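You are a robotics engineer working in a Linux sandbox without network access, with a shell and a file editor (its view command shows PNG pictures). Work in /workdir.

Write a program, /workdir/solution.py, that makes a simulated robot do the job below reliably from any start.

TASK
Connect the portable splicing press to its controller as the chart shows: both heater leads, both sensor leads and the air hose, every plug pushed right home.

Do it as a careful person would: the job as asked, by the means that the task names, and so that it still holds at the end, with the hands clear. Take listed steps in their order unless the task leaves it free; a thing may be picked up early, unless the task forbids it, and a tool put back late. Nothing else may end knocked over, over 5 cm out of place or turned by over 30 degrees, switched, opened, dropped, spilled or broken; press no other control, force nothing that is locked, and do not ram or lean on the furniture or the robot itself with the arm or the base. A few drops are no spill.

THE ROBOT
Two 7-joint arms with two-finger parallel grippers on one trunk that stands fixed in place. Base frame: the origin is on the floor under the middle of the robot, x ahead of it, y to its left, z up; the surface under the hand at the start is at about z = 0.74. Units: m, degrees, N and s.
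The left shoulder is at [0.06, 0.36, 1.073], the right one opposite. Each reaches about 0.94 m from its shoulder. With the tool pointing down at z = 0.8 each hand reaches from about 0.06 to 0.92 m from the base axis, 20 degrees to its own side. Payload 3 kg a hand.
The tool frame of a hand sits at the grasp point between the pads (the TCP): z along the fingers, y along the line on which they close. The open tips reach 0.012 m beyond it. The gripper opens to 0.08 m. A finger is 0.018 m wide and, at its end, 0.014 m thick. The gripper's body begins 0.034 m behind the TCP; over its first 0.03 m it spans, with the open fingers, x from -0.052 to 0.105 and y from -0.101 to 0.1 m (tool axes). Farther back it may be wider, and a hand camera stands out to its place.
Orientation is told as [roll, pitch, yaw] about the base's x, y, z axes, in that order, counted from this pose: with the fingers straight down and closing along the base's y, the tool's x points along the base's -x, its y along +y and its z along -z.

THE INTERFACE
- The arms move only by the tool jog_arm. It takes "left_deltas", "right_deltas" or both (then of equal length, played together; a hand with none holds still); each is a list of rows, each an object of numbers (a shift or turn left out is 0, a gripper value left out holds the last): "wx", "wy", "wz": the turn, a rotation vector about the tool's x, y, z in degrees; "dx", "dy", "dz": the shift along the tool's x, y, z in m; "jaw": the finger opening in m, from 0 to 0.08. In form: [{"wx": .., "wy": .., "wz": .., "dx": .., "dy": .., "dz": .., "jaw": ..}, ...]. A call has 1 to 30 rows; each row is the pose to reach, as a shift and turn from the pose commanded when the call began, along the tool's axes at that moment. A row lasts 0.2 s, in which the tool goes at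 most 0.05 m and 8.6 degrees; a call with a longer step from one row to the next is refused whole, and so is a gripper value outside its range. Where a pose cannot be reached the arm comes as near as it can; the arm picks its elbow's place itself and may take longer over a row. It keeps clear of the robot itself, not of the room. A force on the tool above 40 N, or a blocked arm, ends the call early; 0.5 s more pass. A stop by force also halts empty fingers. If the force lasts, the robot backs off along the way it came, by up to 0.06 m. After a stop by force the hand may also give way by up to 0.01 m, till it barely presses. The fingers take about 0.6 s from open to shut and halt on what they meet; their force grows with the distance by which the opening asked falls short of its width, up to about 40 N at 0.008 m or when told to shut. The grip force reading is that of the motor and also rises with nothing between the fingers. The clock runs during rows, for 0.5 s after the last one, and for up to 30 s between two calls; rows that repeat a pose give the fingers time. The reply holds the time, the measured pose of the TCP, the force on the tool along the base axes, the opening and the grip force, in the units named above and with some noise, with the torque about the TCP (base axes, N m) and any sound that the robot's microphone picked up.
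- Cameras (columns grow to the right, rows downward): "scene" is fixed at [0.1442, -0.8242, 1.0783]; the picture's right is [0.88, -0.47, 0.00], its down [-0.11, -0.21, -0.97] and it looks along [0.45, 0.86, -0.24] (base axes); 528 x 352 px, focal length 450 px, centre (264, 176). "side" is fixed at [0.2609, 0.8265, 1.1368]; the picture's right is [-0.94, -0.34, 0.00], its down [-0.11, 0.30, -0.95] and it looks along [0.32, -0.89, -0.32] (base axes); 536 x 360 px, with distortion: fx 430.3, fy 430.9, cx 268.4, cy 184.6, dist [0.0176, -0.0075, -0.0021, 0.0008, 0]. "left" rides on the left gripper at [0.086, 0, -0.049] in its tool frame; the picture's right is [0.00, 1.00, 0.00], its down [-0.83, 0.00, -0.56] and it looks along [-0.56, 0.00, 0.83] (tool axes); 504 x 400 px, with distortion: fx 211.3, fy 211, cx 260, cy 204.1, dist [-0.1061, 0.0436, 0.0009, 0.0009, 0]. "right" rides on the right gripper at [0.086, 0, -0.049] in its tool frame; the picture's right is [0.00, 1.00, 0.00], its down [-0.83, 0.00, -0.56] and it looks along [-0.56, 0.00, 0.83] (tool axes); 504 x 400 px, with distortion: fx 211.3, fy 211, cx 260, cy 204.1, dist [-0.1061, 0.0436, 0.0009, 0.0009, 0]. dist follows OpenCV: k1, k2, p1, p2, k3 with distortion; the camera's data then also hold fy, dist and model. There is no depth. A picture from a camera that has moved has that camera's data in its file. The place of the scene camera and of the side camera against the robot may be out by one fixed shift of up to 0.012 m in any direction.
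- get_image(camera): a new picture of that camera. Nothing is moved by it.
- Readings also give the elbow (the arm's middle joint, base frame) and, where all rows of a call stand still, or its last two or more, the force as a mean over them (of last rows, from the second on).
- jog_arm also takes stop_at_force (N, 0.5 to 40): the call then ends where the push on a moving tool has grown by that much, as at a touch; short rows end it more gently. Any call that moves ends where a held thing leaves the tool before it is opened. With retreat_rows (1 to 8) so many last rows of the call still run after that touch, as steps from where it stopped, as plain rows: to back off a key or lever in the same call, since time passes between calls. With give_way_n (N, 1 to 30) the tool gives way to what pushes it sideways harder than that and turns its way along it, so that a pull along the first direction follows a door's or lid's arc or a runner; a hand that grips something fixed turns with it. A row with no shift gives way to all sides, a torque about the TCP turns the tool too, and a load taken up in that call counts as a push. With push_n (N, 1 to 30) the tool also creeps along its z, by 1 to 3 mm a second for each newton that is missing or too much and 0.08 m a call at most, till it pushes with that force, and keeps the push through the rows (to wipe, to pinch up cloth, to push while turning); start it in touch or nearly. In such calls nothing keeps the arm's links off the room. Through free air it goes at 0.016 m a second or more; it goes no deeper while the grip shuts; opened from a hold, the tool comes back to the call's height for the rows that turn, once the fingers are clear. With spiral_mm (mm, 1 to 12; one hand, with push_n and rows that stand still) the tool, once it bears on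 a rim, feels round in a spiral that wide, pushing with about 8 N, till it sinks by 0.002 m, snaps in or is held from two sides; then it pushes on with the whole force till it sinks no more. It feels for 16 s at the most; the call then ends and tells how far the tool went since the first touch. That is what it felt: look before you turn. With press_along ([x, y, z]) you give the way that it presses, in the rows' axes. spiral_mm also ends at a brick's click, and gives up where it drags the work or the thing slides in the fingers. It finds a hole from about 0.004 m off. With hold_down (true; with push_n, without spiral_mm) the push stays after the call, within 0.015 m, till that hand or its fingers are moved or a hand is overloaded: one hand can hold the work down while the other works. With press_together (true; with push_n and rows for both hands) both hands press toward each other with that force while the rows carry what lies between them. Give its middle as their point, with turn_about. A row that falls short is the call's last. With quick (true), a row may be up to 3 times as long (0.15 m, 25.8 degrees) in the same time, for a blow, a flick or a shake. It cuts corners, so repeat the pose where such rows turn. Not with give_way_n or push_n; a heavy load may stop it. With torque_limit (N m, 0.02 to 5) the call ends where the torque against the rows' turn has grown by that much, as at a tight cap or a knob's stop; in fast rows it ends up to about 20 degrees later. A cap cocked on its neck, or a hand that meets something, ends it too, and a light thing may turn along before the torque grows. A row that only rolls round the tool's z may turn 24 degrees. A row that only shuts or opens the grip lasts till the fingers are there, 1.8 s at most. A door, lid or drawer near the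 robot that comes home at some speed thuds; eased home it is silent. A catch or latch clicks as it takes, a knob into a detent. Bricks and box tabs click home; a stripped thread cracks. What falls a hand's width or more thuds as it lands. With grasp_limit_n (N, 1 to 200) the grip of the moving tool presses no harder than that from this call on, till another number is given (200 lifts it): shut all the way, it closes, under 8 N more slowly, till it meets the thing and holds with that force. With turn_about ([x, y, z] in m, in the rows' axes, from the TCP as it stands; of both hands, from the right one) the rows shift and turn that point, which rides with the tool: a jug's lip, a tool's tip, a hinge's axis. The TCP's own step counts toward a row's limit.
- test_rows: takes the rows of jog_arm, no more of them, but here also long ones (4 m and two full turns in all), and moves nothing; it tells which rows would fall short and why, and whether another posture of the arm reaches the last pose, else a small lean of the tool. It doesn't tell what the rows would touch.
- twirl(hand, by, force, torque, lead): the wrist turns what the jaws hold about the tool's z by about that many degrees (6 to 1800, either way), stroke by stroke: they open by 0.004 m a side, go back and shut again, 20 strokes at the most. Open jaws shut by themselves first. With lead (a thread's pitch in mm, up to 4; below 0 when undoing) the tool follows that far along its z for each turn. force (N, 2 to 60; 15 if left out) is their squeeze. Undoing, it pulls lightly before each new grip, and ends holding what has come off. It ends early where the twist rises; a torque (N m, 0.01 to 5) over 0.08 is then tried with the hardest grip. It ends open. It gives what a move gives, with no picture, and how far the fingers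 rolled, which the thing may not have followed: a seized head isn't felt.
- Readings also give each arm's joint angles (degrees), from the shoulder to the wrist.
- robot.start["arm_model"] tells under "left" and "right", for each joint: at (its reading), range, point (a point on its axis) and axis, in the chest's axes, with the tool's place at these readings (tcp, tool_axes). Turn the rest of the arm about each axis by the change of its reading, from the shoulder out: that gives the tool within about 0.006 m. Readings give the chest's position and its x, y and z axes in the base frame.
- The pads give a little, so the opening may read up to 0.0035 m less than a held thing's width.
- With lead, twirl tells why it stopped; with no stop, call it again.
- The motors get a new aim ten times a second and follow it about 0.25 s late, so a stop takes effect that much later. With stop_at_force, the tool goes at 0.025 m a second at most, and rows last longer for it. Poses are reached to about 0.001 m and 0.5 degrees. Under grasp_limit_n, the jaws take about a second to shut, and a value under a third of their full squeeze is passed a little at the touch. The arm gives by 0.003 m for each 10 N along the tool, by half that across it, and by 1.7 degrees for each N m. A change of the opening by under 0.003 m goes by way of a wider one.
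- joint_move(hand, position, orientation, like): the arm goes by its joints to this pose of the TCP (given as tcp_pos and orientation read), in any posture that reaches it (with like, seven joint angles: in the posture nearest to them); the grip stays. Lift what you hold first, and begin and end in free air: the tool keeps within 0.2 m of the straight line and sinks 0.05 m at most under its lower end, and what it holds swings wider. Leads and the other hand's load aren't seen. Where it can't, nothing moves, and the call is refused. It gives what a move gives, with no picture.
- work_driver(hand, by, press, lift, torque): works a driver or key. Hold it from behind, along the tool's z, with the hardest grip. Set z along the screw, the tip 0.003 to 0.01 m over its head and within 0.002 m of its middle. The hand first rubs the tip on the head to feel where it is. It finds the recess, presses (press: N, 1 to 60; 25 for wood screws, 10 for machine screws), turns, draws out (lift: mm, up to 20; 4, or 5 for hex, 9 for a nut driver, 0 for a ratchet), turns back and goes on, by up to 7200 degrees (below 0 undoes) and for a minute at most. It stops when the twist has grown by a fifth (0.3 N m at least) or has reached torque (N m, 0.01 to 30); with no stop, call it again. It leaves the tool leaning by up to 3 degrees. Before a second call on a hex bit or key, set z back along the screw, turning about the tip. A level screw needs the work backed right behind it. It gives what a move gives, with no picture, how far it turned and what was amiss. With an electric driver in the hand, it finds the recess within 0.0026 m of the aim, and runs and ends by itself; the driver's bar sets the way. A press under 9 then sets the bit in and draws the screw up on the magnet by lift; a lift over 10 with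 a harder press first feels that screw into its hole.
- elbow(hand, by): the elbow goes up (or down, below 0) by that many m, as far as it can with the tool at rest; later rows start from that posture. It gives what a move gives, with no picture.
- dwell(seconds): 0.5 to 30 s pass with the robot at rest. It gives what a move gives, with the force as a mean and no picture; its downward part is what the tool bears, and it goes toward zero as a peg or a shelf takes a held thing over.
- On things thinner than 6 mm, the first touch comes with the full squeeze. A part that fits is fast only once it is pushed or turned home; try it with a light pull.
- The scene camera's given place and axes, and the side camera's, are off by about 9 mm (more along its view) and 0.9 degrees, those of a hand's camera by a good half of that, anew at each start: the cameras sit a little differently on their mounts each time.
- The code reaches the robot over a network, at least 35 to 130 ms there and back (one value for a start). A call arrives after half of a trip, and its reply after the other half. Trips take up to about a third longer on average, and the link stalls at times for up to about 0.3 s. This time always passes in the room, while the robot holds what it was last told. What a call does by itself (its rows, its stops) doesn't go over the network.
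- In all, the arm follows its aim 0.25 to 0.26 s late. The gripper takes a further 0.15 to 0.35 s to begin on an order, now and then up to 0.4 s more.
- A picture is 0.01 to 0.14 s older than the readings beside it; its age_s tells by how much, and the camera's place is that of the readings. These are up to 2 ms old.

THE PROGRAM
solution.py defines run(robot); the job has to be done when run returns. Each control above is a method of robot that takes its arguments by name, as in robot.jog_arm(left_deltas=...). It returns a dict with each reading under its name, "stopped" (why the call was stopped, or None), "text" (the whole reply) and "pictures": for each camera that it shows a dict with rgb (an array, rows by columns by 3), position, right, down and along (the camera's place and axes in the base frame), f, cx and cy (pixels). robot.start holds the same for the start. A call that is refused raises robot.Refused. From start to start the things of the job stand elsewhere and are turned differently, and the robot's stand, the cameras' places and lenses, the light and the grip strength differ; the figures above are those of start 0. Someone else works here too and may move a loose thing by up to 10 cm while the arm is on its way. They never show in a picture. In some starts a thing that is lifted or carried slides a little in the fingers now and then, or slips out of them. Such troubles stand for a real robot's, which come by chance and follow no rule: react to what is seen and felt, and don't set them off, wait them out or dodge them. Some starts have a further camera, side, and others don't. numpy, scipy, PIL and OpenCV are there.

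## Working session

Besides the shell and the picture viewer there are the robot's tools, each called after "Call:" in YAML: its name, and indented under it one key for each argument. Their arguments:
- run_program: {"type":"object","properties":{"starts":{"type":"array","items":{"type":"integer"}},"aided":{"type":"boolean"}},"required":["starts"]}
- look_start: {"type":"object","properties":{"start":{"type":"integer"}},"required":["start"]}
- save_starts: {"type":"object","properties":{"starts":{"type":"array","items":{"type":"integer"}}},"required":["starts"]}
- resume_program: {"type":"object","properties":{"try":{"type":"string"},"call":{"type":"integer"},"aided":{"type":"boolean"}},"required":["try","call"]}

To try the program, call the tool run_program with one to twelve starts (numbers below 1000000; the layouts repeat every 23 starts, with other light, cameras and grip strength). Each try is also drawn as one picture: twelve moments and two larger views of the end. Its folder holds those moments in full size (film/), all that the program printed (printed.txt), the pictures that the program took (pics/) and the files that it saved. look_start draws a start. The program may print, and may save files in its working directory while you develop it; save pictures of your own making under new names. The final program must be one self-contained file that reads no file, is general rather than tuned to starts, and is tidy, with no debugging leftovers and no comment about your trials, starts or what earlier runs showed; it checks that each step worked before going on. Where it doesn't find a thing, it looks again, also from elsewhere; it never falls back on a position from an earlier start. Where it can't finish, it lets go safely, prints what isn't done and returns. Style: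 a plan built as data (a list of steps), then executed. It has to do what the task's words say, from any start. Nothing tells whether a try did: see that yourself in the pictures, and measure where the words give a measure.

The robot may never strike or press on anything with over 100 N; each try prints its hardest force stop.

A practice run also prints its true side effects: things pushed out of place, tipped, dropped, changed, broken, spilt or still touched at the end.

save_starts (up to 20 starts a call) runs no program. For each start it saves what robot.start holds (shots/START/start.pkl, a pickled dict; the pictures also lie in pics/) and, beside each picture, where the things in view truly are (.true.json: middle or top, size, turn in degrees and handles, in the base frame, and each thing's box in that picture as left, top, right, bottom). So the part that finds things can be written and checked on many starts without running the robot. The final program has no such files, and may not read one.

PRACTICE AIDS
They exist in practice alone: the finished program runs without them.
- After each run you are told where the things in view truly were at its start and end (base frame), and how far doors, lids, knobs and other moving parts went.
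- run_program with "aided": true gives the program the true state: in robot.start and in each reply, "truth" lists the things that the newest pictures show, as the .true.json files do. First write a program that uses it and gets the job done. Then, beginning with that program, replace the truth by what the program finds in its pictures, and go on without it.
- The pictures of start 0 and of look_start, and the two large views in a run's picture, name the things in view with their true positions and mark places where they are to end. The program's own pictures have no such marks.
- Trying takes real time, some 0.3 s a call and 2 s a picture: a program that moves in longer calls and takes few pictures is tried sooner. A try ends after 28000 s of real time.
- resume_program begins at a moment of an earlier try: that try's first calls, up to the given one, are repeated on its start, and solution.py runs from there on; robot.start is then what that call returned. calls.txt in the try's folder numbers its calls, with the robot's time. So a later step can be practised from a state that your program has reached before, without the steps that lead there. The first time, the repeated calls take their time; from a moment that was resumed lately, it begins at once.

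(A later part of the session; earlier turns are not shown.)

```bash
cd /workdir && cat src/p5_job.py | head -c 29000
```

```text
# ---------------------------------------------------------------- the job

SEARCH_SPOTS = [(0.5, 0.18, 1.02), (0.62, 0.18, 1.02), (0.42, 0.15, 1.0), (0.72, 0.12, 1.02),
                (0.55, 0.3, 1.02), (0.55, 0.02, 1.02)]
SURVEY_VIEWS = {"press": [(0, 45, 0.36, 0), (-30, 40, 0.22, -35), (0, 25, 0.19, 0), (30, 40, 0.22, 35)],
                "controller": [(0, 45, 0.36, 0), (-45, 65, 0.22, 0), (0, 35, 0.18, 0), (45, 65, 0.22, 0)]}
OVERVIEWS = [(-0.28, 0.08, 0.29), (-0.22, 0.24, 0.27), (-0.26, -0.08, 0.27), (-0.37, -0.03, 0.27),
             (-0.35, 0.17, 0.24), (-0.08, 0.22, 0.29)]
TRAVEL_HEIGHT = 0.2
HOVER = PIN + 0.025
USUAL_LEAN = {"press": 30, "controller": -39}
REGRIP_LEANS = {"press": (45, 60), "controller": (-39, -33, -27)}
REGRIP_SETBACK = {"press": 0.002, "controller": 0.007}
ORDER = {"press": ["yellow", "green", "black", "blue", "red"],
         "controller": ["red", "black", "blue", "green", "yellow"]}


class Job:
    def __init__(self, robot):
        self.link = Link(robot)
        self.arms = {hand: Arm(self.link, hand) for hand in ("left", "right")}
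        self.machines, self.sightings, self.seated, self.parked = {}, [], set(), set()
        self.way_in, self.obstructions, self.inspected, self.pops = {}, [], set(), 0

    # -------- moving

    def space(self, filled=(), but=None):
        """As it is now, or as it will be once these sockets are filled too; the plug in the socket but is left out."""
        sockets = sorted((self.seated | set(filled)) - {but})
        seated = [self.machines[name].seated_plug(colour) for name, colour in sockets]
        return Space(list(self.machines.values()), seated)

    def arm_for(self, name):
        """The arm that works at this machine, with the other one out of its way."""
        for hand in set(self.arms) - self.parked - {HAND_FOR[name]}:
            self.park(hand)
        self.parked.discard(HAND_FOR[name])
        return self.arms[HAND_FOR[name]]

    def park(self, hand):
        arm = self.arms[hand]
        self.rise_to(arm, Pose(np.array([0.36, 0.5 * arm.outward, 1.06]), LEVEL))
        self.parked.add(hand)

    def travel(self, arm, goal, jaw=None, held=None, height=TRAVEL_HEIGHT, rest=1, feel=None):
        """Go by a clear way at this height over the bench or more, feeling ahead where it is tight,
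        or all along if feel gives the force to stop at."""
        space = self.space()
        way = space.route(arm.pose, goal, max(arm.width, jaw or 0), held, space.bench + height)
        for tight, stretch in groupby(way, key=lambda step: step[1]):
            poses = [pose for pose, _ in stretch]
            options = {"stop_at_force": feel or 15} if tight or feel else {}
            if arm.play(poses, jaw, 0.015 if tight else 0.045, rest * (poses[-1] is way[-1][0]), **options):
                raise Met("the hand met something on its way")
        if distance(arm.pose.position, goal.position) > 0.01:
            raise OutOfReach("the arm fell short of its goal")

    def rise_to(self, arm, goal):
        """Take the open hand to a pose high over the bench, feeling for cords if it has been among them."""
        for sidestep in (0, 0.03, -0.03, None):
            try:
                self.travel(arm, goal, jaw=OPEN, feel=6 if arm.hand in self.way_in else None)
            except OutOfReach:
                arm.follow(arm.pose.raised_to(goal.position[2]), stop_at_force=6)
            except Met:
                if sidestep is None or arm.hand not in self.way_in:
                    raise
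                self.slip_out(arm, sidestep)
                continue
            self.way_in.pop(arm.hand, None)
            return arm.unwind(goal)

    def face(self, name):
        """The arm that works at this machine, brought high in front of it."""
        arm = self.arm_for(name)
        self.rise_to(arm, camera_at(self.machines[name].pose.world([-0.24, 0, 0.29])))
        return arm

    def slip_out(self, arm, sidestep):
        """Get rid of a cord that hangs on the hand: go back to where it went in, and leave straight upwards."""
        entry = self.way_in[arm.hand]
        aside = entry.shifted(entry.frame[:, 1] * sidestep)
        with suppress(Trouble):
            self.travel(arm, entry, height=0, feel=8)
            arm.follow(aside, step=0.01, stop_at_force=6)
            arm.follow(arm.pose.shifted(UP * 0.1), step=0.015, stop_at_force=5)

    # -------- looking

    def locate(self, name):
        """Find the machine in the hand camera's picture, looking from elsewhere if need be."""
        arm = self.arm_for(name)
        for spot in [None] + SEARCH_SPOTS:
            if spot:
                arm.follow(arm.pose.raised_to(1.0), Pose(np.multiply(spot, [1, arm.outward, 1]), LEVEL), rest=1)
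            found = find_machine(arm.look(), name, BENCH_Z, 5 if spot is None else 4)
            if found:
                self.machines[name] = found
                return
        raise Trouble(f"the {name} was not found")

    def survey(self, name):
        """Sight the machine's sockets from several sides."""
        arm = self.arm_for(name)
        for _ in range(3):
            self.locate(name)
            machine, sightings = self.machines[name], []
            for azimuth, elevation, reach, roll in SURVEY_VIEWS[name]:
                arm.follow(viewpoint(machine.middle, machine.yaw + azimuth, elevation, reach, roll), rest=2)
                view = arm.look()
                pixels = match_sockets(view, machine, 0.016)
                if len(pixels) < 3:
                    break
                sightings.append((view, name, pixels))
            else:
                self.sightings += sightings
                return
        raise Trouble(f"the {name}'s sockets do not show clearly")

    def calibrate(self):
        mounts, self.machines, miss = calibrate(self.sightings, self.machines)
        if miss > 0.4:
            raise Trouble("the views of the sockets do not agree")
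        for hand, mount in mounts.items():
            self.arms[hand].mount = mount

    def map(self, view, middle, size, pitch):
        space = self.space()
        obstacles = space.boxes + [plug.box(0.004) for plug in space.seated]
        return BenchMap(view, middle, size, pitch, space.bench, obstacles)

    def look_down(self, name, eye):
        """A wide map of the bench, seen by the hand that works at this machine."""
        arm = self.arm_for(name)
        self.rise_to(arm, camera_at(eye))
        view = arm.look()
        self.keep_track(view, name)
        return self.map(view, view.eye + [0.19, 0, 0], (0.56, 0.72), 0.001)

    def keep_track(self, view, name):
        """Correct the machine's place if its empty sockets show that it has moved."""
        machine, empty = self.machines[name], [colour for colour in CHART if (name, colour) not in self.seated]
        pixels = match_sockets(view, machine, 0.012, 0.75, empty) or match_sockets(view, machine, 0.025, 0.85, empty)
        shift = max((distance(view.project(machine.socket(colour)), pixels[colour]) for colour in pixels), default=0)
        if not pixels and len(empty) > 2:
            self.machines[name] = find_machine(view, name, machine.origin[2], max(len(empty) - 1, 3), False) or machine
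        elif shift > (1.5 if len(pixels) > 1 else 3.0):
            moved, miss = place_machine(view, machine, pixels, False)
            self.machines[name] = moved if miss < 0.6 else machine

    def anchor(self, colour):
        """Where this lead's cord leaves a seated plug, if it does."""
        return next((plug.tail for plug in self.space().seated if plug.colour == colour), None)

    def tethered(self, plugs):
        """Those plugs that are no farther from their lead's seated end than the cord allows."""
        return [plug for plug in plugs
                if self.anchor(plug.colour) is None or distance(self.anchor(plug.colour), plug.middle) < CORD + 0.08]

    def own_end(self, top, name, colour):
        """Of the loose plugs of this colour in view, the one meant for this machine."""
        outward, plugs = OUTWARD[name], self.tethered(top.plugs(colour))[:2]
        if self.anchor(colour) is None:
            between = np.mean([machine.origin[1] for machine in self.machines.values()])
            plugs = [plug for plug in plugs if (plug.middle[1] - between + 0.1 * plug.axis[1]) * outward > 0]
        return plugs[0] if plugs else None

    def find_aloft(self, name, colour, views):
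        """The plug of this colour, if it lies on the controller or hangs in the air."""
        arm, machine, space = self.arm_for(name), self.machines[name], self.space()
        for azimuth in (0, -35, 35):
            self.rise_to(arm, viewpoint(machine.pose.world([-0.04, 0, 0.05]), machine.yaw + azimuth, 58, 0.3))
            views = views + [arm.look()]
        spots = machine.pose.world(np.mgrid[-0.26:0.05:0.005, -0.3:0.3:0.005, 0.008:0.18:0.005].reshape(3, -1).T)
        for box in space.boxes + [plug.box(0.01) for plug in space.seated]:
            spots = spots[box.gap(spots) > 0.003]
        dark = [other.boxes()[-1] for other in space.machines if colour == "black"]
        maps = [BenchMap(view, machine.origin, (0.7, 0.9), 0.001, space.bench, dark) for view in views]
        return plug_aloft(maps, colour, spots)

    def find_plug(self, name, colour, trust):
        """A map and the plug in it. Trust says where to expect it first: "bench", "air" or, on the bench again,
        "cord", by which a plug that no view shows is at the end of its cord."""
        tops = []
        for spot in OVERVIEWS:
            tops.append(self.look_down(name, self.machines[name].pose.world(np.multiply(spot, [1, OUTWARD[name], 1]))))
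            plug = self.own_end(tops[-1], name, colour)
            if plug:
                break
        top = tops[-1] if plug else tops[0]
        if trust == "air" or (trust == "bench" and plug is None):
            plug = self.find_aloft(name, colour, [top.view for top in tops]) or plug
        if plug:
            return top, plug
        found = [(top, plug) for top in tops for plug in self.tethered(top.inferred_plugs(colour))]
        if not found:
            raise Trouble(f"the {colour} lead was not found")
        return max(found, key=lambda pair: pair[1].middle[1] * OUTWARD[name])

    def look_at(self, arm, plug, poses):
        """A map round the plug from the first of these poses that the hand can take, and the plug in it."""
        space = self.space().with_cords()
        pose = next((pose for pose in poses if space.clearance(pose, OPEN) > ROOMY and arm.reaches(pose)), arm.pose)
        self.travel(arm, pose, jaw=OPEN, height=0.1, rest=2)
        near = self.map(arm.look(), plug.middle, (0.3, 0.3) if plug.seen else (0.4, 0.4), 0.0006)
        return near, nearest(near.plugs(plug.colour), plug, 0.025 if plug.seen else 0.07)

    def close_look(self, arm, plug):
        """The plug from the side and from above, which also tells whether it lies flat."""
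        across = float(np.clip(wrapped(bearing(plug.axis) + 90, 180), -50, 50))
        side, from_side = self.look_at(arm, plug, [viewpoint(plug.middle, facing, elevation, reach)
                                                   for elevation, reach in ((40, 0.21), (45, 0.26), (55, 0.22))
                                                   for facing in (across, 0, across + 30, across - 30)])
        for turns in ((0, 35, -35), (-35, 35))[:1 + plug.seen]:
            near, from_above = self.look_at(arm, plug, [
                camera_at(plug.middle + UP * height - back * heading(across + more), across + more, lean)
                for back, height, lean in ((0.0, 0.19, -15), (0.04, 0.22, -10), (0.07, 0.26, 0), (0.14, 0.26, 0))
                for more in turns])
            if from_above:
                break
        else:
            inferred = nearest(near.inferred_plugs(plug.colour), plug, 0.08)
            if inferred is None:
                raise Trouble(f"the {plug.colour} plug is not where it was")
            return near, inferred
        if from_side and distance(from_side.middle, from_above.middle) < 0.025:
            tilted = fit_plug([near, side], from_above, flat=False)
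            slope, rise = abs(tilted.axis[2]), tilted.middle[2] - from_above.middle[2]
            if (slope > 0.07 or rise > 0.002) and rise > slope * plug.lead.barrel / 2 - 0.0012:
                return near, tilted
        return near, from_above

    def inspect(self, name):
        """Take note of any socket of this machine that has lost its plug."""
        if name not in self.inspected:
            view = self.face(name).look()
            self.keep_track(view, name)
            self.seated -= {(name, colour) for colour in match_sockets(view, self.machines[name], 0.025, 0.85)}
            self.inspected.add(name)

    # -------- handling plugs

    def loose_plugs(self, top, but):
        return [plug for colour in CHART for plug in top.plugs(colour) if distance(plug.middle, but.middle) > 0.012]

    def obstructed(self, grip):
        return any(grip.pose.near(pose, 0.03, 25) for pose in self.obstructions)

    def choose_grip(self, arm, top, plug, name, loose, tried, firm):
        machine, space, others = self.machines[name], self.space().including(loose), top.others(plug)
        if plug.aloft(top.bench):
            grips = ranked(aloft_grips(plug, top.bench) + rakes(plug, space, []), space, top, others, tried)
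        else:
            arched = [colour for colour in CHART if all((other, colour) in self.seated for other in ORDER)]
            on_cord = list(cord_places(plug, top, arched))
            grips = loose_grips(plug, top, on_cord) + rakes(plug, space, on_cord)
            if firm and plug.seen:
                grips += firm_grips(plug, machine, lean_for(space, machine, plug.colour), space.bench)
            grips = with_sweeps(grips, plug, space, top, others, tried)
        for grip in sorted(grips, key=self.obstructed)[:25]:
            if arm.reaches(grip.pose.shifted(UP * 0.1), grip.pose):
                return grip
        raise Trouble(f"there is no room to grip the {plug.colour} plug")

    def pick(self, name, top, plug, tried, firm):
        """Take hold of the plug and lift it. Gives the grip and the plug's pose in the tool's frame,
        or nothing if the fingers first had to make room."""
        arm, loose = self.arm_for(name), self.loose_plugs(top, plug)
        near, plug = (top, plug) if plug.aloft(top.bench) else self.close_look(arm, plug)
        grip = self.choose_grip(arm, near, plug, name, loose, tried, firm)
        tried.append(grip)
        above = grip.pose.shifted(UP * 0.024)
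        self.way_in[arm.hand] = above
        try:
            self.travel(arm, above, jaw=grip.jaw, height=0.11)
        except Trouble:
            self.obstructions.append(grip.pose)
            self.way_in[arm.hand] = arm.pose
            raise
        arm.settle(above)
        arm.follow(grip.pose, step=0.006, rest=1, stop_at_force=6)
        if grip.stroke is not None:
            return self.rake(arm, grip)
        short = arm.pose.position[2] - grip.pose.position[2]
        if short > max(1.2 * grip.radius, 0.004):
            raise Trouble(f"the fingers did not get down round the {plug.colour} plug")
        arm.set_jaw(0)
        crosswise = arm.width > 2 * grip.radius + 0.008
        held = arm.pose.sees((plug if crosswise else grip.aligned).pose)
        arm.follow(arm.pose.shifted(UP * 0.028), step=0.014)
        if arm.width < grip.radius:
            raise Trouble(f"the fingers missed the {plug.colour} plug")
        bite = plug.middle[2] - near.bench - grip.tips - short
        return replace(grip, firm=grip.firm and bite > 0.0005 and self.holds(arm, plug.colour)), held

    def rake(self, arm, grip):
        start = arm.pose.raised_to(grip.pose.position[2])
        arm.follow(start, start.shifted(grip.stroke), step=0.006, stop_at_force=6)
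        arm.follow(arm.pose.shifted(UP * 0.04), step=0.015, stop_at_force=8)

    def holds(self, arm, colour):
        return abs(arm.width - (2 * CHART[colour].radius - 0.0013)) < 0.0015

    def ready_grip(self, name, plug, space):
        """The grip that takes this plug straight to its socket with room to spare, if there is one."""
        grips = firm_grips(plug, self.machines[name], USUAL_LEAN[name], space.bench, (-15, 0))[::4]
        roomy = all(space.clearance(grip.pose, grip.jaw) > 0.012 and not self.obstructed(grip) for grip in grips)
        return grips[0] if roomy else None

    def lay_down(self, name, top, plug, grip, held, filled):
        """Put the held plug where it can be gripped well, also once these sockets are filled."""
        arm, machine = self.arm_for(name), self.machines[name]
        if arm.width < grip.radius:
            raise Trouble(f"the {plug.colour} plug slipped out of the fingers")
        loose, trailing = self.loose_plugs(top, plug), distance(grip.pose.position, plug.middle) * grip.on_cord
        space, later = self.space().including(loose), self.space(filled).including(loose).with_cords()
        places = ((laid.pose.carrying(held), self.ready_grip(name, laid, later))
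                  for laid in resting_places(top, plug, machine, self.anchor(plug.colour), trailing))
        places = ((down, ready) for down, ready in places if ready and space.clearance(down, grip.jaw) > 0.008)
        down = next((down for down, ready in islice(places, 20) if arm.reaches(down.shifted(UP * 0.03), down)
                     and arm.reaches(ready.pose.shifted(UP * 0.1), ready.pose)), grip.pose)
        self.travel(arm, down.shifted(UP * 0.025), held=held, height=0, rest=0, feel=6)
        self.put_down(arm, down)

    def put_down(self, arm, down):
        arm.follow(down.shifted(UP * 0.001), step=0.008, rest=1, stop_at_force=5)
        arm.set_jaw(min(OPEN, arm.width + 0.012))
        arm.follow(arm.pose.shifted(UP * 0.04), step=0.02)

    def line_up(self, arm, machine, colour, held, loose):
        """Bring the held plug before its socket, if it can be from a side that leaves the wrist some way to go.
        Gives the tool's pose with the plug home."""
        homes, tried = seatings(self.space().including(loose), machine, colour, held), []
        easy = [(home, 9) for home, gap in homes if gap > 0.002]
        for home, spare in easy + [(home, 0) for home, gap in homes[:8] if gap > -0.003]:
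            hover = home.shifted(-machine.inward * HOVER)
            repeated = spare and any(home.near(other, 1, 8) for other in tried)
            if repeated or not arm.reaches(hover, home, home.pitched(spare)):
                continue
            tried.append(home)
            with suppress(OutOfReach):
                self.travel(arm, hover, held=held, height=0.07, feel=12)
                if not spare or arm.wrist_spare > 4.5:
                    return home
        raise Trouble(f"there is no room at the {colour} plug's socket")

    def insert(self, name, colour, held, loose):
        """Carry the plug to its socket and push it home, or else bring it back. Tells whether it snapped in."""
        arm, machine = self.arm_for(name), self.machines[name]
        lifted = arm.pose
        with suppress(Trouble):
            home = self.line_up(arm, machine, colour, held, loose)
            if any(self.holds(arm, colour) and self.plug_in(arm, machine, home, spiral) for spiral in (6, 10)):
                return True
        if arm.wrist_spare < 15:
            steeper = arm.pose.shifted(UP * 0.03 - heading(machine.yaw) * 0.03).pitched(-25)
            arm.follow(steeper, step=0.015, stop_at_force=8)
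        self.travel(arm, lifted, held=held, height=0.07, feel=12)
        return False

    def plug_in(self, arm, machine, home, spiral):
        """Feel for the hole and push; a plug that jams in it is gripped anew, which lets it straighten."""
        def way_left():
            return (home.position - arm.pose.position) @ machine.inward

        mouth = home.shifted(-machine.inward * (PIN + 0.005))
        if not arm.follow(mouth, step=0.006, rest=1, stop_at_force=5):
            arm.settle(mouth)
        if self.push(arm, machine, spiral):
            return True
        if way_left() < PIN / 2:
            arm.set_jaw(arm.width + 0.005)
            arm.set_jaw(0)
            if self.push(arm, machine, 1):
                return True
        arm.follow(arm.pose.shifted(machine.inward * (way_left() - HOVER)), step=0.008)
        return False

    def push(self, arm, machine, spiral):
        heard = len(self.link.sounds)
        arm.jog([{}] * 3, push_n=20, spiral_mm=spiral, press_along=(arm.pose.frame.T @ machine.inward).tolist())
        return "snap" in self.link.sounds[heard:]

    def let_go(self, arm):
        arm.set_jaw(min(OPEN, arm.width + 0.009))
        arm.follow(arm.pose.drawn_back(0.04), step=0.01, stop_at_force=12)
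        self.way_in[arm.hand] = arm.pose

    def recover(self, arm):
        """Free the hand after a mishap."""
        arm.set_jaw(min(OPEN, arm.width + 0.012))
        if arm.pose.position[2] < self.space().bench + 0.05:
            arm.follow(arm.pose.shifted(UP * 0.03 - heading(0) * 0.005), step=0.01, stop_at_force=8)

    # -------- freeing a lead that runs behind one of the controller's feet

    def caught_lead(self, name):
        """The colour of a lead that comes out from under the controller on the side of this machine's hand."""
        side, frame = OUTWARD[name], self.machines["controller"].pose
        top = self.look_down(name, frame.world([-0.23, 0.157 * side, 0.29]))
        strip = frame.world([(x, 0.146 * side, 0.0035) for x in np.arange(-0.04, 0.09, 0.001)])
        return next((colour for colour, lead in CHART.items()
                     if lead.hue and top.read(top.masks[colour], strip).sum() > 2), None)

    def stance(self, arm):
        """The pose from which this hand can push the controller's display, if it reaches that far."""
        controller = self.machines["controller"]
        stances = (Pose(controller.pose.world([0.025, side * arm.outward, 0.124]), tool_frame(controller.yaw, 35))
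                   for side in (0, 0.04, 0.08))
        return next((ready for ready in stances if self.space().clearance(ready, 0) > 0.004
                     and arm.reaches(ready, ready.shifted(heading(controller.yaw) * 0.044))), None)

    def tip_back(self, arm, ready):
        """Push the controller's display until the front feet are off the bench."""
        ahead = heading(self.machines["controller"].yaw)
        self.parked.discard(arm.hand)
        self.travel(arm, ready, jaw=0)
        if not arm.follow(ready.shifted(ahead * 0.025), step=0.003, rest=1, stop_at_force=5):
            raise Trouble("the fingers did not meet the controller")
        arm.follow(arm.pose.shifted(ahead * 0.027), step=0.004, rest=1)

    def sweep_round(self, arm, corner, more):
        """The hand's way round the controller's corner to the front."""
        yaw, span = self.machines["controller"].yaw, max(distance(corner[:2], arm.pose.position[:2]), 0.11)
        first = np.clip(abs(bearing(arm.pose.position - corner) - yaw), 90, 140)
        return [Pose(corner + (span + longer) * heading(yaw + arm.outward * angle), arm.pose.frame)
                for angle, longer in zip(np.linspace(first, 150, 5), np.linspace(0, more, 5))]

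    def draw_through(self, arm, corner, more, colour, held):
        """The left hand's way along the press until the lead's far end is past the controller's corner."""
        way = heading(bearing(self.machines["press"].pose.world([-0.19, 0.25, 0]) - corner))
        last = Plug(colour, corner + (CORD + 0.19 + more) * way, way).pose.carrying(held)
        return [arm.pose, arm.pose.shifted(heading(180) * 0.05), last]

    def unhook(self, name, colour, tried):
        """Bring the lead out from behind the foot on this hand's side while the other hand tips the controller back."""
        corner = self.machines["controller"].pose.world([-0.048, 0.14 * OUTWARD[name], 0.04])
        puller = name if self.stance(self.arms["left"]) else "press"
        helper = self.arms["right" if puller == "press" else "left"]
        ready = self.stance(helper)
        if ready is None:
            raise Trouble("the controller's display is out of reach")
        picked = self.pick(puller, *self.find_plug(puller, colour, "cord"), tried, False)
        if not picked:
            return
        grip, held = picked
        arm, more = self.arm_for(puller), 0.015 * len(tried)
        if puller == name:
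            way = self.sweep_round(arm, corner, more)
        else:
            way = self.draw_through(arm, corner, more, colour, held)
        self.travel(arm, way[0], held=held, height=0, feel=6)
        self.tip_back(helper, ready)
        arm.follow(*way[1:], step=0.01, rest=1, stop_at_force=10)
        helper.follow(ready, step=0.003, rest=1)
        self.put_down(arm, arm.pose.shifted(UP * (grip.pose.position[2] - arm.pose.position[2])))

    def free_leads(self):
        """See to it that no lead is caught under the controller."""
        tried = {"press": [], "controller": []}
        for name in tried:
            for _ in range(6):
                try:
                    colour = self.caught_lead(name)
                    if colour is None:
                        break
                    self.unhook(name, colour, tried[name])
                except Trouble as trouble:
                    print(f"{trouble}; trying again")
                    for hand in set(self.arms) - self.parked:
                        self.recover(self.arms[hand])
        if any(tried.values()):
            self.sightings = [sighting for sighting in self.sightings if sighting[1] != "controller"]
            self.survey("controller")
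            self.calibrate()

    # -------- connecting

    def shut_in(self, top, name, colour, spared):
        """A plug whose turn comes later and that would by then be out of the hand's reach, if there is one,
        with the sockets that will be filled by then."""
        order = ORDER[name]
        for k in range(order.index(colour) + 1, len(order)):
            plug, filled = self.own_end(top, name, order[k]), [(name, earlier) for earlier in order[:k]]
            if plug is None or plug.colour in spared or (name, plug.colour) in self.seated:
                continue
            firm = firm_grips(plug, self.machines[name], USUAL_LEAN[name], top.bench)
            sure = [grip for grip in loose_grips(plug, top) if grip.cost < 3.6]
            staying = [other for other in self.loose_plugs(top, plug) if other.colour != colour]
            soon = self.space([(name, colour)]).including(staying)
            if not fits(firm, self.space(filled).with_cords()) and not fits(sure, soon.with_cords()):
                return plug, filled
        return None

    def handle(self, name, top, plug, tried, filled):
        """Put the plug into its socket if its turn has come and the grip allows, or else in a better place."""
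        self.inspected.clear()
        picked = self.pick(name, top, plug, tried, not filled)
        if not picked:
            return
        grip, held = picked
        if grip.firm and self.insert(name, plug.colour, held, self.loose_plugs(top, plug)):
            self.seated.add((name, plug.colour))
            self.let_go(self.arm_for(name))
        else:
            self.lay_down(name, top, plug, grip, held, filled)

    def connect(self, name, colour):
        tries, tried, mishaps = Counter(), {other: [] for other in CHART}, 0
        while (name, colour) not in self.seated:
            if tries[colour] == 15:
                raise Trouble(f"the {colour} plug would not go into the {name}")
            handled = colour
            try:
                top, plug = self.find_plug(name, colour, ("bench", "air", "cord")[mishaps % 3])
                swept = tried[colour] and tried[colour][-1].stroke is not None
                spared = [other for other in CHART if tries[other] >= 4 or (swept and tries[other])]
                plug, filled = self.shut_in(top, name, colour, spared) or (plug, ())
                handled = plug.colour
                self.handle(name, top, plug, tried[handled], filled)
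                mishaps = 0
            except Trouble as trouble:
                print(f"{trouble}; trying again")
                self.recover(self.arms[HAND_FOR[name]])
                mishaps += 1
            tries[handled] += 1

    def all_fast(self):
        """Whether as many plugs have snapped in, and not popped again, as there are in the sockets."""
        return self.link.sounds.count("snap") - self.link.sounds.count("pop") >= len(self.seated)

    def press_home(self, name, colour):
        """Grip a plug that should be in its socket and push it once more, or find that it is gone."""
        self.inspected.clear()
        arm, machine, space = self.face(name), self.machines[name], self.space(but=(name, colour))
    
```

```bash
cd /workdir && cat src/p5_job.py | tail -c +28700; cat src/z_dev.py; cat mk.py
```

```text
") >= len(self.seated)

    def press_home(self, name, colour):
        """Grip a plug that should be in its socket and push it once more, or find that it is gone."""
        self.inspected.clear()
        arm, machine, space = self.face(name), self.machines[name], self.space(but=(name, colour))
        holds = [usual_hold(machine, colour, lean) for lean in REGRIP_LEANS[name]]
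        poses = (home.shifted(-machine.inward * REGRIP_SETBACK[name])
                 for held in holds for home, gap in seatings(space, machine, colour, held)[:5] if gap > 0.002)
        pose = next((pose for pose in poses if arm.reaches(pose.drawn_back(0.04), pose)), None)
        if pose is None:
            raise Trouble(f"there is no room at the {name}'s {colour} plug")
        self.way_in[arm.hand] = pose.drawn_back(0.04)
        self.travel(arm, pose.drawn_back(0.04), jaw=2 * CHART[colour].radius + 0.014, height=0.07, feel=8)
        arm.follow(pose, step=0.006, rest=1, stop_at_force=6)
        for _ in range(2):
            arm.set_jaw(0)
            if arm.width < CHART[colour].radius:
                self.seated.discard((name, colour))
            if (name, colour) not in self.seated or self.push(arm, machine, 1):
                break
            arm.set_jaw(arm.width + 0.005)
        self.let_go(arm)

    def secure(self):
        """If a plug was heard to pop, see whether it has left its socket, or else push plugs until one snaps in."""
        if self.pops == self.link.sounds.count("pop"):
            return
        self.pops = self.link.sounds.count("pop")
        for name in ORDER:
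            self.inspect(name)
        for name, colour in reversed(CONNECTIONS):
            if (name, colour) in self.seated and not self.all_fast():
                with suppress(Trouble):
                    self.press_home(name, colour)


# ---------------------------------------------------------------- the plan

CONNECTIONS = [(name, colour) for name, order in ORDER.items() for colour in order]

# A step that finds its work done moves nothing, so the later rounds only mend what has come undone.
ROUND = [
    *[step for name, colour in CONNECTIONS for step in ((Job.connect, name, colour), (Job.secure,))],
    (Job.inspect, "controller"),
    (Job.inspect, "press"),
]
PLAN = [
    (Job.survey, "controller"),
    (Job.survey, "press"),
    (Job.calibrate,),
    (Job.free_leads,),
    *ROUND * 3,
    (Job.park, "left"),
    (Job.park, "right"),
]
GROUNDWORK = (Job.survey, Job.calibrate)


def run(robot):
    job = Job(robot)
    for step, *arguments in PLAN:
        try:
            step(job, *arguments)
        except Trouble as trouble:
            print(f"{step.__name__}: {trouble}")
            if step in GROUNDWORK:
                break
    for name, colour in CONNECTIONS:
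        if (name, colour) not in job.seated:
            print(f"Not done: the {colour} plug is not in the {name}'s {CHART[colour].socket} socket.")
    if not job.all_fast():
        print("Not done: a plug came loose and may not be right home.")


import pickle, time, traceback
RESUME=%RESUME%
ONLY=%ONLY%
LOG=[]; TR=open('trace.txt','w'); N=[RESUME['n'] if RESUME else 0]; JOB=[None]; TAG=['']
def note(*a):
    print('%4d %6.1f'%(N[0],JOB[0].link.readings['time']),*a,file=TR,flush=True)
def r3(v,k=3): return np.round(np.asarray(v,float),k).tolist()
def state():
    j=JOB[0]
    return dict(n=N[0],machines={k:(m.origin.tolist(),float(m.yaw)) for k,m in j.machines.items()},mounts={h:a.mount.tolist() for h,a in j.arms.items()},seated=sorted(j.seated),parked=sorted(j.parked))
_call=Link.call
def call(self,control,**k):
    t0=self.readings['time']; q0='hand' in k and r3(self.readings[k['hand']+'_joint angles'],0); N[0]+=1; r=_call(self,control,**k)
    if control=='get_image':
        p=r['pictures'][k['camera']]
        LOG.append(dict(state(),tag=TAG[0],hand=k['camera'],pic={a:b for a,b in p.items() if a!='rgb'},read={a:b for a,b in self.readings.items() if a not in('pictures','text','truth')},truth=r.get('truth')))
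    if control=='joint_move': note('   joints:',k['hand'],q0,'->',r3(r[k['hand']+'_joint angles'],0),'%.1fs'%(r['time']-t0))
    if control=='test_rows' and 'every row is in reach' not in r['text']: note('   test:',r['text'][:150].replace('\n',' '))
    if r.get('stopped') or 'heard' in r['text']:
        h='left' if 'left_deltas' in k else 'right'
        note('   stop:',str(r.get('stopped'))[:110],re.findall('heard: (.*)',r['text']),r[h+'_tcp_pos'],r[h+'_ft_force'])
    return r
Link.call=call
def wrap(cls,name,before=None,after=None):
    f=getattr(cls,name)
    def g(self,*a,**k):
        if before: before(self,*a,**k)
        try: r=f(self,*a,**k)
        except Trouble as t:
            if not getattr(t,'told',0): note('  TROUBLE',name,t); t.told=1
            raise
        if after: after(self,r,*a,**k)
        return r
    g.__name__=name; setattr(cls,name,g)
def pl(p): return '%s %s %.0f'%(p.colour,r3(p.middle[:2]),bearing(p.axis))+' UNSEEN'*(not p.seen)+(' PITCH %.0f z%.0f'%(np.degrees(np.arcsin(p.axis[2])),(p.middle[2]-0.74-p.lead.radius)*1e3) if abs(p.axis[2])>1e-6 else '')
def gr(g,p): return 'firm' *g.firm+('' if g.stroke is None else 'RAKE' if g.radius else 'SWEEP %.0f'%bearing(g.stroke))+' r%.1f t%.0f face %.0f skew %.0f lean %.0f jaw %.0f cost %.1f'%(g.radius*1e3,g.tips*1e3,g.facing,wrapped(g.facing-bearing(p.axis),180),np.degrees(np.arcsin(g.pose.frame[:,2]@heading(g.facing))),g.jaw*1e3,g.cost)
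def tag(t): TAG[0]=t
wrap(Job,'look_down',lambda s,name,*a:tag('over'))
wrap(Job,'inspect',lambda s,name,*a:tag('inspect'),lambda s,r,name:note('  seated',len(s.seated)))
wrap(Job,'caught_lead',None,lambda s,r,name:r and note('  caught',name,r))
wrap(Job,'tip_back',None,lambda s,_,a,r:note('  tipped',a.hand,r3(a.reading('ft_force'),0),r3(a.pose.position-r.position)))
def kt0(s,v,name): CUR2['m']=s.machines[name]
def kt(s,r,v,name):
    a,b=CUR2['m'],s.machines[name]
    if a is not b: note('  MOVED',name,r3((b.origin-a.origin)*1e3,1),'%.1f'%(b.yaw-a.yaw))
CUR2={}
wrap(Job,'keep_track',kt0,kt)
wrap(Job,'close_look',lambda s,arm,p,*a:tag('close '+p.colour))
wrap(Job,'choose_grip',None,lambda s,g,arm,top,p,*a:note('  grip',pl(p),gr(g,p),[(t['tilt'],round((t['centre'][2]-.74-p.lead.radius)*1e3)) for t in LOG[-1]['truth'] or [] if 'plug' in t['name'] and t['name'].startswith(p.colour) and distance(t['centre'],p.middle)<0.03]))
wrap(Job,'pick',None,lambda s,r,name,*a:note('  raked',r3(s.arms[HAND_FOR[name]].pose.position)) if not r else note('  picked firm=%s w %.1f'%(r[0].firm,s.arms[HAND_FOR[name]].width*1e3),r3(r[1].position*1e3,1)))
wrap(Job,'lay_down',None,lambda s,r,name,*a:note('  laid',r3(s.arms[HAND_FOR[name]].pose.position[:2]),'face %.0f'%bearing(-s.arms[HAND_FOR[name]].pose.frame[:,0])))
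def ins(s,r,name,c,held,*_):
    a=s.arms[HAND_FOR[name]]; m=s.machines[name]; d=a.pose.world(held.position)-m.socket(c)
    note('  insert',r,'off(mm) lat/up/in',r3([d@v*1e3 for v in(*m.face_axes(),m.inward)],1),'w %.1f'%(a.width*1e3),'q',r3(a.reading('joint angles'),0))
CUR={}
def probe(s,name,c,held,what):
    a=s.arms[HAND_FOR[name]]; tag(what+' '+c); a.look(); l=LOG[-1]; l['held']=(held.position,held.frame); lead=CHART[c]
    T=[t for t in l['truth'] or [] if t['name'].startswith(c) and 'plug' in t['name']]
    if not T: return
    t=min(T,key=lambda t:distance(t['centre'],a.pose.position)); d=held.local(a.pose.local(t['centre']))*1e3+[0,0,lead.barrel*500-1.5]
    note('   %s up/lat/fwd'%what,r3(d,0),'tilt',t['tilt'])
def ins0(s,name,c,held,*_): CUR.update(name=name,c=c,held=held); probe(s,name,c,held,'lifted')
wrap(Job,'insert',ins0,ins)
wrap(Job,'push',lambda s,arm,m,sp:sp>1 and probe(s,*CUR.values(),'mouth'),lambda s,r,*a:r or probe(s,*CUR.values(),'jam'))
wrap(Job,'find_aloft',lambda s,*a:tag('aloft'),lambda s,r,*a:note('  ALOFT',r and pl(r)))
wrap(Job,'line_up',None,lambda s,r,arm,*a:note('  lined spare %.0f'%arm.wrist_spare))
wrap(Job,'slip_out',lambda s,a,k:note('  SLIPOUT',k))
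for _n in('travel','find_plug','let_go'): wrap(Job,_n)
def run(robot):
    job=JOB[0]=Job(robot); plan=PLAN; t0=time.time(); bad=[]
    if RESUME:
        job.machines={k:Machine(k,np.array(o),y) for k,(o,y) in RESUME['machines'].items()}; job.seated=set(RESUME['seated']); job.parked=set(RESUME['parked']); job.link.sounds+=['snap']*len(job.seated)
        for h,m in RESUME['mounts'].items(): job.arms[h].mount=np.array(m)
    try:
        for k,(step,*a) in enumerate(PLAN):
            if (RESUME and k<RESUME['step']) or (ONLY and k>=ONLY): continue
            if step.__name__=='connect' and tuple(a) in job.seated: continue
            if step.__name__=='secure' and job.pops==job.link.sounds.count('pop') or step.__name__=='inspect' and a[0] in job.inspected: continue
            note('STEP',k,step.__name__,*[x for x in a if isinstance(x,str)]); LOG.append(dict(state(),step=k))
            try: getattr(job,step.__name__)(*a)
            except Trouble as t: note('FAILED',t); print('FAILED',k,t); bad.append(k)
            if bad: break
    except Exception: print(traceback.format_exc()[-900:])
    finally:
        note('END'); print('seated',len(job.seated),'pops',job.link.sounds.count('pop'),'fast',job.all_fast(),'real %.0f'%(time.time()-t0))
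        pickle.dump(LOG,open('log.pkl','wb'))
def print(*a,_p=print,**k):
    if 'file' in k or 'trying again' not in str(a[0]): _p(*a,**k)
"""mk.py [final] [only=N] [resume=RUN:STEP]"""
import sys,glob,pickle
src=''.join(open(f).read() for f in sorted(glob.glob('/workdir/src/p[0-9]_*.py')))
o=dict(a.split('=') for a in sys.argv[1:] if '=' in a); res=None
if 'resume' in o:
    r,k=o['resume'].split(':'); L=pickle.load(open(sorted(glob.glob('/workdir/runs/%s*'%r))[-1]+'/log.pkl','rb'))
    res=[l for l in L if l.get('step')==int(k)][0]; print('resume at call',res['n'])
if 'final' not in sys.argv:
    src+=open('/workdir/src/z_dev.py').read().replace('%RESUME%',repr(res)).replace('%ONLY%',o.get('only','0'))
    if 'extra' in o: src+=open('/workdir/src/'+o['extra']).read()
open('/workdir/solution.py','w').write(src); compile(src,'s','exec')
```

```bash
cd /workdir && cat src/p4_plan.py
```

```text
# ---------------------------------------------------------------- planning

ROOMY = 0.02
DEEP, SHALLOW = 0.0054, 0.0027


class Space:
    """The machines and plugs that a hand has to keep clear of; stub is how much of a seated plug's cord counts too."""

    def __init__(self, machines, seated, loose=(), stub=0.0):
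        self.machines, self.seated, self.loose, self.stub = machines, seated, loose, stub
        self.bench = float(np.mean([machine.origin[2] for machine in machines] or [BENCH_Z]))
        self.boxes = [box for machine in machines for box in machine.boxes()]
        balls = [np.c_[box.corners(), np.zeros(8)] for box in self.boxes]
        for plug in (*seated, *loose):
            lead = plug.lead
            along = np.linspace(-0.5, 0.5, 4) * (lead.barrel - lead.radius)
            balls.append(np.c_[plug.at(along), np.full(4, lead.radius)])
            balls.append(np.c_[[plug.tip, plug.tail], np.full(2, 0.005)])
        balls += [np.c_[np.linspace(plug.tail, plug.tail - stub * plug.axis, 4), np.full(4, 0.005)] for plug in seated]
        self.balls = np.vstack([(0, 0, 0, 0), *balls])

    def including(self, loose):
        return Space(self.machines, self.seated, loose, self.stub)

    def with_cords(self):
        return Space(self.machines, self.seated, self.loose, 0.04)

    def clearance(self, pose, jaw, held=None):
        boxes, points = hand_shape(int(round(jaw * 1000)))
        if held is not None:
            points = np.vstack([points, held.world(outline((-0.01, -0.01, -0.01), (0.01, 0.01, PIN)))])
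        points = pose.world(points)
        near = box_gaps(pose.local(self.balls[:, :3])[:, None], boxes[:, 0], boxes[:, 1]).min(axis=1) - self.balls[:, 3]
        return float(min([near.min()] + [box.gap(points).min() for box in self.boxes]))

    def floor_under(self, point):
        under = np.r_[point[:2], self.bench + 0.01]
        return max([self.bench] + [box.corners()[:, 2].max() for box in self.boxes if box.gap(under) < 0])

    def headroom(self, pose, jaw):
        """Height of the hand's lowest point over the bench."""
        return float(pose.world(hand_shape(int(round(jaw * 1000)))[1])[:, 2].min() - self.bench)

    def route(self, start, goal, jaw, held=None, floor=0.0):
        """The quickest clear way, as a list of (pose, whether it is tight there), at least as high as floor."""
        ends = [start, goal]
        least = min([ROOMY / 2] + [self.clearance(pose, jaw, held) - 0.001 for pose in ends])
        lowest = min([0.03] + [self.headroom(pose, jaw) - 0.002 for pose in ends])
        ways = [ends] if floor <= min(pose.position[2] for pose in ends) else []
        level = max(start.position[2], goal.position[2], floor)
        for rise, *backs in product((0, 0.04, 0.08, 0.13, 0.19), (0, 0.06, 0.12), (0, 0.06, 0.12)):
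            corners = [end.raised_to(level + rise).shifted([-back, 0, 0]) for end, back in zip(ends, backs)]
            ways.append([start, *corners, goal])
        ways = [[step for a, b in zip(way, way[1:]) for step in a.steps_to(b, 0.015, 7.5)] for way in ways]
        best, best_cost, corded = None, np.inf, self.with_cords()
        for steps in sorted(ways, key=len):
            cost, tight = len(steps), []
            for pose in steps:
                tight.append(corded.clearance(pose, jaw, held) < ROOMY)
                blocked = self.headroom(pose, jaw) < lowest or (tight[-1] and self.clearance(pose, jaw, held) < least)
                cost += np.inf if blocked else 8 * tight[-1]
                if cost >= best_cost:
                    break
            else:
                best, best_cost = list(zip(steps, tight)), cost
        if best is None:
            raise Trouble("there is no clear way for the hand")
        return best


@dataclass
class Grip:
    """A way to take hold of a lead; tips is the fingertips' height over the bench, radius that of the part
    between them, and aligned is how the plug lies once the fingers have shut. With a stroke, the shut fingers
    make that move over the bench instead and take along what lies in their way."""
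    pose: Pose
    jaw: float
    facing: float
    tips: float
    aligned: Plug
    radius: float
    cost: float
    firm: bool = False
    stroke: np.ndarray = None

    @property
    def on_cord(self):
        return self.radius < self.aligned.lead.radius


def jaw_for(radius, skew, margin):
    slant = np.radians(min(abs(skew), 80))
    return min(OPEN, 2 * (radius / np.cos(slant) + 0.014 * np.tan(slant)) + margin)


def grip_on(plug, point, axis, radius, facing, lean, margin, bite, bench):
    """The grip round a point of a lead that runs along axis there, with the fingertips this bite under the point."""
    frame, skew = tool_frame(facing, lean), wrapped(facing - bearing(axis), 180)
    tilt = np.radians(lean)
    tips = max(point[2] - bite - bench, 0.0008)
    rise = bench + tips + 0.012 * np.cos(tilt) + 0.009 * abs(np.sin(tilt)) - point[2]
    position = point + rise * UP - min(rise, 0.007) * np.tan(tilt) * heading(facing)
    way = turn(UP * skew) @ axis
    aligned = Plug(plug.colour, point + way * ((plug.middle - point) @ axis), way)
    strain = max(abs(wrapped(facing)) - 95, 0) / 30
    return Grip(Pose(position, frame), jaw_for(radius, skew, margin), facing, tips, aligned, radius,
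                (skew / 40) ** 2 + strain + 0.3 * (margin < 0.01))


def clutter(grip, top, others):
    """The risk, from 0 to about 1.5, that the fingers land on another lead or pinch it too."""
    ground = plane_grid(np.r_[grip.pose.position[:2], top.corner[2]], heading(grip.facing), heading(grip.facing + 90),
                        26, int((grip.jaw + 0.029) / 0.001), 0.001)
    heights = top.read(others, ground)
    area = np.clip((heights[heights > 0] - grip.tips) / 0.003 + 0.1, 0.04, 1).sum()
    return float(min(area / 50, 1) + area / 600)


def room_for(grip, space):
    gaps = [space.clearance(grip.pose.shifted(UP * rise), grip.jaw) for rise in (0, 0.03)]
    if grip.stroke is not None:
        gaps += [space.including(()).clearance(grip.pose.shifted(grip.stroke * part), 0) for part in (0.5, 1)]
    return min(gaps)


def fits(grips, space):
    return any(room_for(grip, space) > 0.004 for grip in grips)


def repeats(grip, earlier):
    if grip.stroke is not None and earlier.stroke is not None:
        return unit(grip.stroke) @ unit(earlier.stroke) > 0.7
    return grip.pose.near(earlier.pose, 0.03, 20) and abs(grip.tips - earlier.tips) < 0.001


def ranked(grips, space, top, others, tried):
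    """Those grips for which there is room, the best first. The more has been tried, the better a firm one is."""
    usable, corded = [], space.with_cords()
    for grip in grips:
        gap = room_for(grip, space)
        if gap > 0.004:
            again = 1.5 * sum(repeats(grip, earlier) for earlier in tried)
            squeeze = max(0.015 - gap, 0) * 60 + 2 * (corded.clearance(grip.pose, grip.jaw) < 0)
            risk = 7 * clutter(grip, top, others) - 0.4 * len(tried) if grip.firm else 3 * clutter(grip, top, others)
            usable.append(replace(grip, cost=grip.cost + squeeze + again + risk))
    return sorted(usable, key=lambda grip: grip.cost)


def firm_grips(plug, machine, lean, bench, skews=(0, -10, 10, -20, 20, -30, 30)):
    """Grips with which this plug can go into the machine; a shallow one stays above cords beside the barrel."""
    lean += np.sign(lean) * min(np.degrees(np.arcsin(plug.axis[2])), 0)
    if machine.name == "press":
        point, facing = plug.at(plug.lead.barrel / 2 - 0.0085 - 0.44 * plug.lead.barrel), bearing(plug.axis)
    else:
        point, facing = plug.at(plug.lead.barrel / 2 - 0.016), bearing(-plug.axis)
    grips = []
    for skew, (bite, cost), margin in product(skews, ((DEEP, 0), (SHALLOW, 0.3)), (0.013, 0.008)):
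        grip = grip_on(plug, point, plug.axis, plug.lead.radius, facing + skew, lean, margin, bite, bench)
        grips.append(replace(grip, firm=True, cost=grip.cost + cost))
    return grips


def cord_places(plug, top, arched):
    """Points of the plug's cord, each with its direction towards the plug and a cost. The fingers could
    catch in the leads that are arched, those with both ends seated, which may also run just outside the map."""
    arches = np.any([top.masks[colour] & (colour in arched) for colour in CHART], axis=0)
    arches[[0, -1]] = arches[:, [0, -1]] = bool(arched)
    arches = distance_from(arches, top.pitch)
    for line in top.cords(plug.colour):
        for before, point, after in zip(line[:-2:2], line[1:-1:2], line[2::2]):
            way, far = unit(after - before), distance(point, plug.tail)
            if far > 0.015:
                yield (np.r_[point[:2], top.bench + plug.lead.cord_radius], way * np.sign(way @ (plug.middle - point)),
                       15 * far + 100 * max(0.05 - top.read(arches, point), 0))


def loose_grips(plug, top, on_cord=()):
    """Grips on the barrel, on the pin or at these places on the cord that are good enough to move the plug elsewhere.
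    A slant of about 65 degrees would let the barrel slip; squeezing it end to end is a last resort."""
    lead, places, any_lean = plug.lead, [], (0, 18, 30, -30)
    if plug.seen:
        pin = plug.at(lead.barrel / 2 + 0.0125)
        places += [(plug.middle, plug.axis, lead.radius, (0, 15, 30, 42, 52), any_lean, lead.radius - 0.0015, 2.0),
                   (plug.middle, plug.axis, lead.radius, (0, 15, 30), any_lean, SHALLOW, 2.4),
                   (pin, plug.axis, lead.pin_radius, (0,), any_lean, SHALLOW, 2.7),
                   (pin, plug.axis, lead.pin_radius, (15, 30), (0,), SHALLOW, 2.7),
                   (plug.middle, plug.axis, lead.radius, (78, 90), any_lean, lead.radius - 0.0015, 7.0)]
    places += [(point, axis, lead.cord_radius, (0, 20, 40), any_lean, lead.cord_radius, 3 + cost)
               for point, axis, cost in on_cord]
    grips = []
    for point, axis, radius, skews, leans, bite, cost in places:
        facings = {round(wrapped(bearing(axis) + skew * way + back))
                   for skew in skews for way in (1, -1) for back in (0, 180)}
        for facing, lean in product(sorted(facings), leans):
            if -95 <= facing <= 120:
                grip = grip_on(plug, point, axis, radius, facing, lean, 0.011, bite, top.bench)
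                grips.append(replace(grip, cost=cost + 0.8 * grip.cost + abs(lean) / 100 + (grip.jaw == OPEN)))
    return grips


def aloft_grips(plug, bench):
    """Grips on a plug that is off the bench, across its axis and the deeper the better."""
    grips = []
    for facing, lean, short in product(range(-90, 121, 15), (0, 20, 40, -25), (0.003, 0.007, 0.0105)):
        frame = tool_frame(facing, lean)
        _, across, along = abs(plug.axis @ frame)
        skew, way = np.degrees(np.arcsin(min(across, 1))), heading(facing + 180 * (heading(facing) @ plug.axis < 0.2))
        if skew < 46:
            pose, jaw = Pose(plug.middle - short * frame[:, 2], frame), jaw_for(plug.lead.radius, skew, 0.015)
            grips.append(Grip(pose, jaw, facing, plug.middle[2] - bench, replace(plug, axis=way), plug.lead.radius,
                              (skew / 40) ** 2 + 2 * along ** 4 + 100 * short))
    return grips


def rakes(plug, space, on_cord):
    """Ways to draw a lead that lies close along a machine's front, or on the controller, out into the open."""
    lead, found = plug.lead, []
    places = [(plug.at(-0.004), plug.axis, lead.radius, 4.0)] * plug.seen
    places += [(point, axis, lead.cord_radius, 5 + cost) for point, axis, cost in on_cord]
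    for (point, axis, radius, cost), machine in product(places, space.machines):
        low, high = BLOCKS[machine.name][0]
        x, y, _ = machine.pose.local(point)
        depth, floor = low[0] - x, space.floor_under(point)
        tips = max(radius - 0.004, 0.0012) if floor == space.bench else floor - space.bench + 0.0055
        if not (-0.1 < depth < 0.075 and abs(y) < high[1] + 0.04 and abs(axis @ heading(machine.yaw)) < 0.7
                and 0 < point[2] - floor < 0.02):
            continue
        for slew, lean, past in product((0, 12, -12, 30, -30), (20, 30), (1.6, 1.1, 0.6)):
            facing, stroke = machine.yaw + slew, max(0.07 - depth, 0.03) + past * radius
            way, frame = heading(facing), tool_frame(facing, lean)
            corner = Pose(np.r_[point[:2], space.bench + tips] + past * radius * way, frame)
            found.append(Grip(Pose(corner.world([-0.009, 0, -0.012]), frame), 0.0, facing, tips, plug, radius,
                              cost + (slew / 30) ** 2 + lean / 100 + (1.6 - past) / 2, stroke=-stroke * way))
    return found


def sweeps(plug, space, top, others):
    """Ways to push leads that lie close beside the barrel away from it, from beyond its pin or behind its boot."""
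    def crowd(middle, away):
        patch = plane_grid(middle, plug.axis, away, 26, 28, 0.001)
        return {colour for colour, mask in top.masks.items()
                if np.count_nonzero(top.read(others, patch) * top.read(mask, patch)) > 30}

    found, ground = [], np.r_[plug.middle[:2], top.corner[2]]
    beyond, behind = plug.lead.barrel / 2 + PIN, -plug.lead.barrel / 2 - BOOT
    spots = [*product((beyond + 0.019, beyond + 0.035), (0, -0.008, -0.016)),
             (behind - 0.016, 0.014), (behind - 0.035, 0.014)]
    for side, (along, aside), reach in product((90, -90), spots, (0.04, 0.026)):
        away = heading(bearing(plug.axis) + side)
        line, facing = ground + along * heading(bearing(plug.axis)), wrapped(bearing(away), 180)
        pose = Pose(np.r_[line[:2], top.bench + 0.0138] + aside * away, tool_frame(facing, 0))
        stroke = (reach - min(aside, 0)) * away
        if (crowd(ground + (plug.lead.radius + 0.012) * away, away) & crowd(line + (aside + 0.02) * away, away)
                and min(box.gap(pose.position + stroke) for box in space.boxes) > 0.05):
            found.append(Grip(pose, 0.0, facing, 0.0018, plug, 0.0, 0.8 + 8 * abs(along) - 10 * reach, stroke=stroke))
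    return found


def with_sweeps(grips, plug, space, top, others, tried):
    """The ranked grips, and among them the sweeps, each priced with the best grip that it would make way for."""
    def unswept(points):
        return np.all([(points - plug.middle) @ sweep.stroke < 0 for sweep in clearing], axis=0)

    found = ranked(grips, space, top, others, tried)
    clearing = [sweep for sweep in ranked(sweeps(plug, space, top, others), space, top, others, tried)
                if clutter(sweep, top, others) < 0.4]
    if clearing:
        cells = top.spots(np.indices(others.shape)[::-1].transpose(1, 2, 0), 0.0035)
        staying = [other for other in space.loose
                   if unswept(other.middle) or (other.middle - plug.middle) @ plug.axis < 0.015]
        for grip in ranked(grips, space.including(staying), top, others * unswept(cells), tried)[:1]:
            found += [replace(sweep, cost=sweep.cost + grip.cost) for sweep in clearing]
    return sorted(found, key=lambda grip: grip.cost)


def seatings(space, machine, colour, held):
    """Tool poses that have the held plug home in its socket, with their clearances; the best first."""
    found = []
    for roll in range(-45, 46, 5):
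        pose, jaw = machine.home(colour, roll).carrying(held), 2 * CHART[colour].radius + 0.008
        gap = min(space.clearance(pose.shifted(-back * machine.inward), jaw) for back in (0, 0.02, 0.04))
        found.append((pose, min(gap, space.headroom(pose, jaw)), roll))
    return [(pose, gap) for pose, gap, roll in sorted(found, key=lambda f: abs(f[2]) * 1e-4 - min(f[1], 0.012))]


def usual_hold(machine, colour, lean):
    """The plug's pose in the tool's frame when it is gripped squarely with this lean."""
    grip = firm_grips(Plug(colour, UP * CHART[colour].radius, heading(0)), machine, lean, 0.0)[0]
    return grip.pose.sees(grip.aligned.pose)


def lean_for(space, machine, colour):
    """The fingers' lean with which the hand has most room at this socket."""
    def room(lean):
        return min(seatings(space, machine, colour, usual_hold(machine, colour, lean))[0][1], 0.008)

    return 30 if machine.name == "press" else max((-39, -35, -31, -27), key=room)


def resting_places(top, plug, machine, anchor, trailing):
    """Free places on the bench where this plug could lie, the best first; anchor is where its other end is fast,
    trailing how far it hangs from the hand.
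    A good place neither drags the cord along, nor bows it, nor lays it across others."""
    outward, found = OUTWARD[machine.name], []
    free = distance_from((top.others(plug) > 0) | ~top.seen, top.pitch)
    inland = distance_from(~top.top, top.pitch)
    cord = top.cord_from(plug, 0.2)
    root = cord[-1] - heading(90 * outward) * (0.2 - 0.01 * len(cord))
    foreign = [mask for colour, mask in top.masks.items() if colour != plug.colour]
    front = min(low[0] for low, _ in BLOCKS[machine.name])
    depths = np.arange(min(0.04 + 0.6 * trailing, 0.15), 0.28, 0.01)
    for depth, side, slew in product(depths, np.arange(-0.06, 0.31, 0.02), (0, 15, 30, 45)):
        middle = machine.pose.world([front - depth, side * outward, plug.lead.radius])
        laid = Plug(plug.colour, middle, heading(machine.yaw + 90 * outward - slew))
        line = laid.at(np.linspace(-0.035, 0.025, 7))
        room = top.read(free, line).min()
        taut = anchor is not None and distance(anchor, middle) > CORD - 0.03
        if room < 0.012 or top.read(inland, line).min() < 0.05 or taut:
            continue
        crossed = sum(top.read(mask, np.linspace(laid.tail, root, 100)[:70]).sum() > 1 for mask in foreign)
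        pull = distance(middle, root) - distance(plug.middle, root)
        strain = max(-pull, 0) * 20 + max(pull, 0) * (12 if anchor is None else -3)
        bend = abs(wrapped(bearing(laid.axis) - bearing(middle - root)))
        cost = 8 * distance(middle, plug.middle) + strain + 80 * max(0.033 - room, 0) + 0.5 * crossed + bend / 150
        found.append((cost, laid))
    return [laid for _, laid in sorted(found, key=lambda f: f[0])]
```

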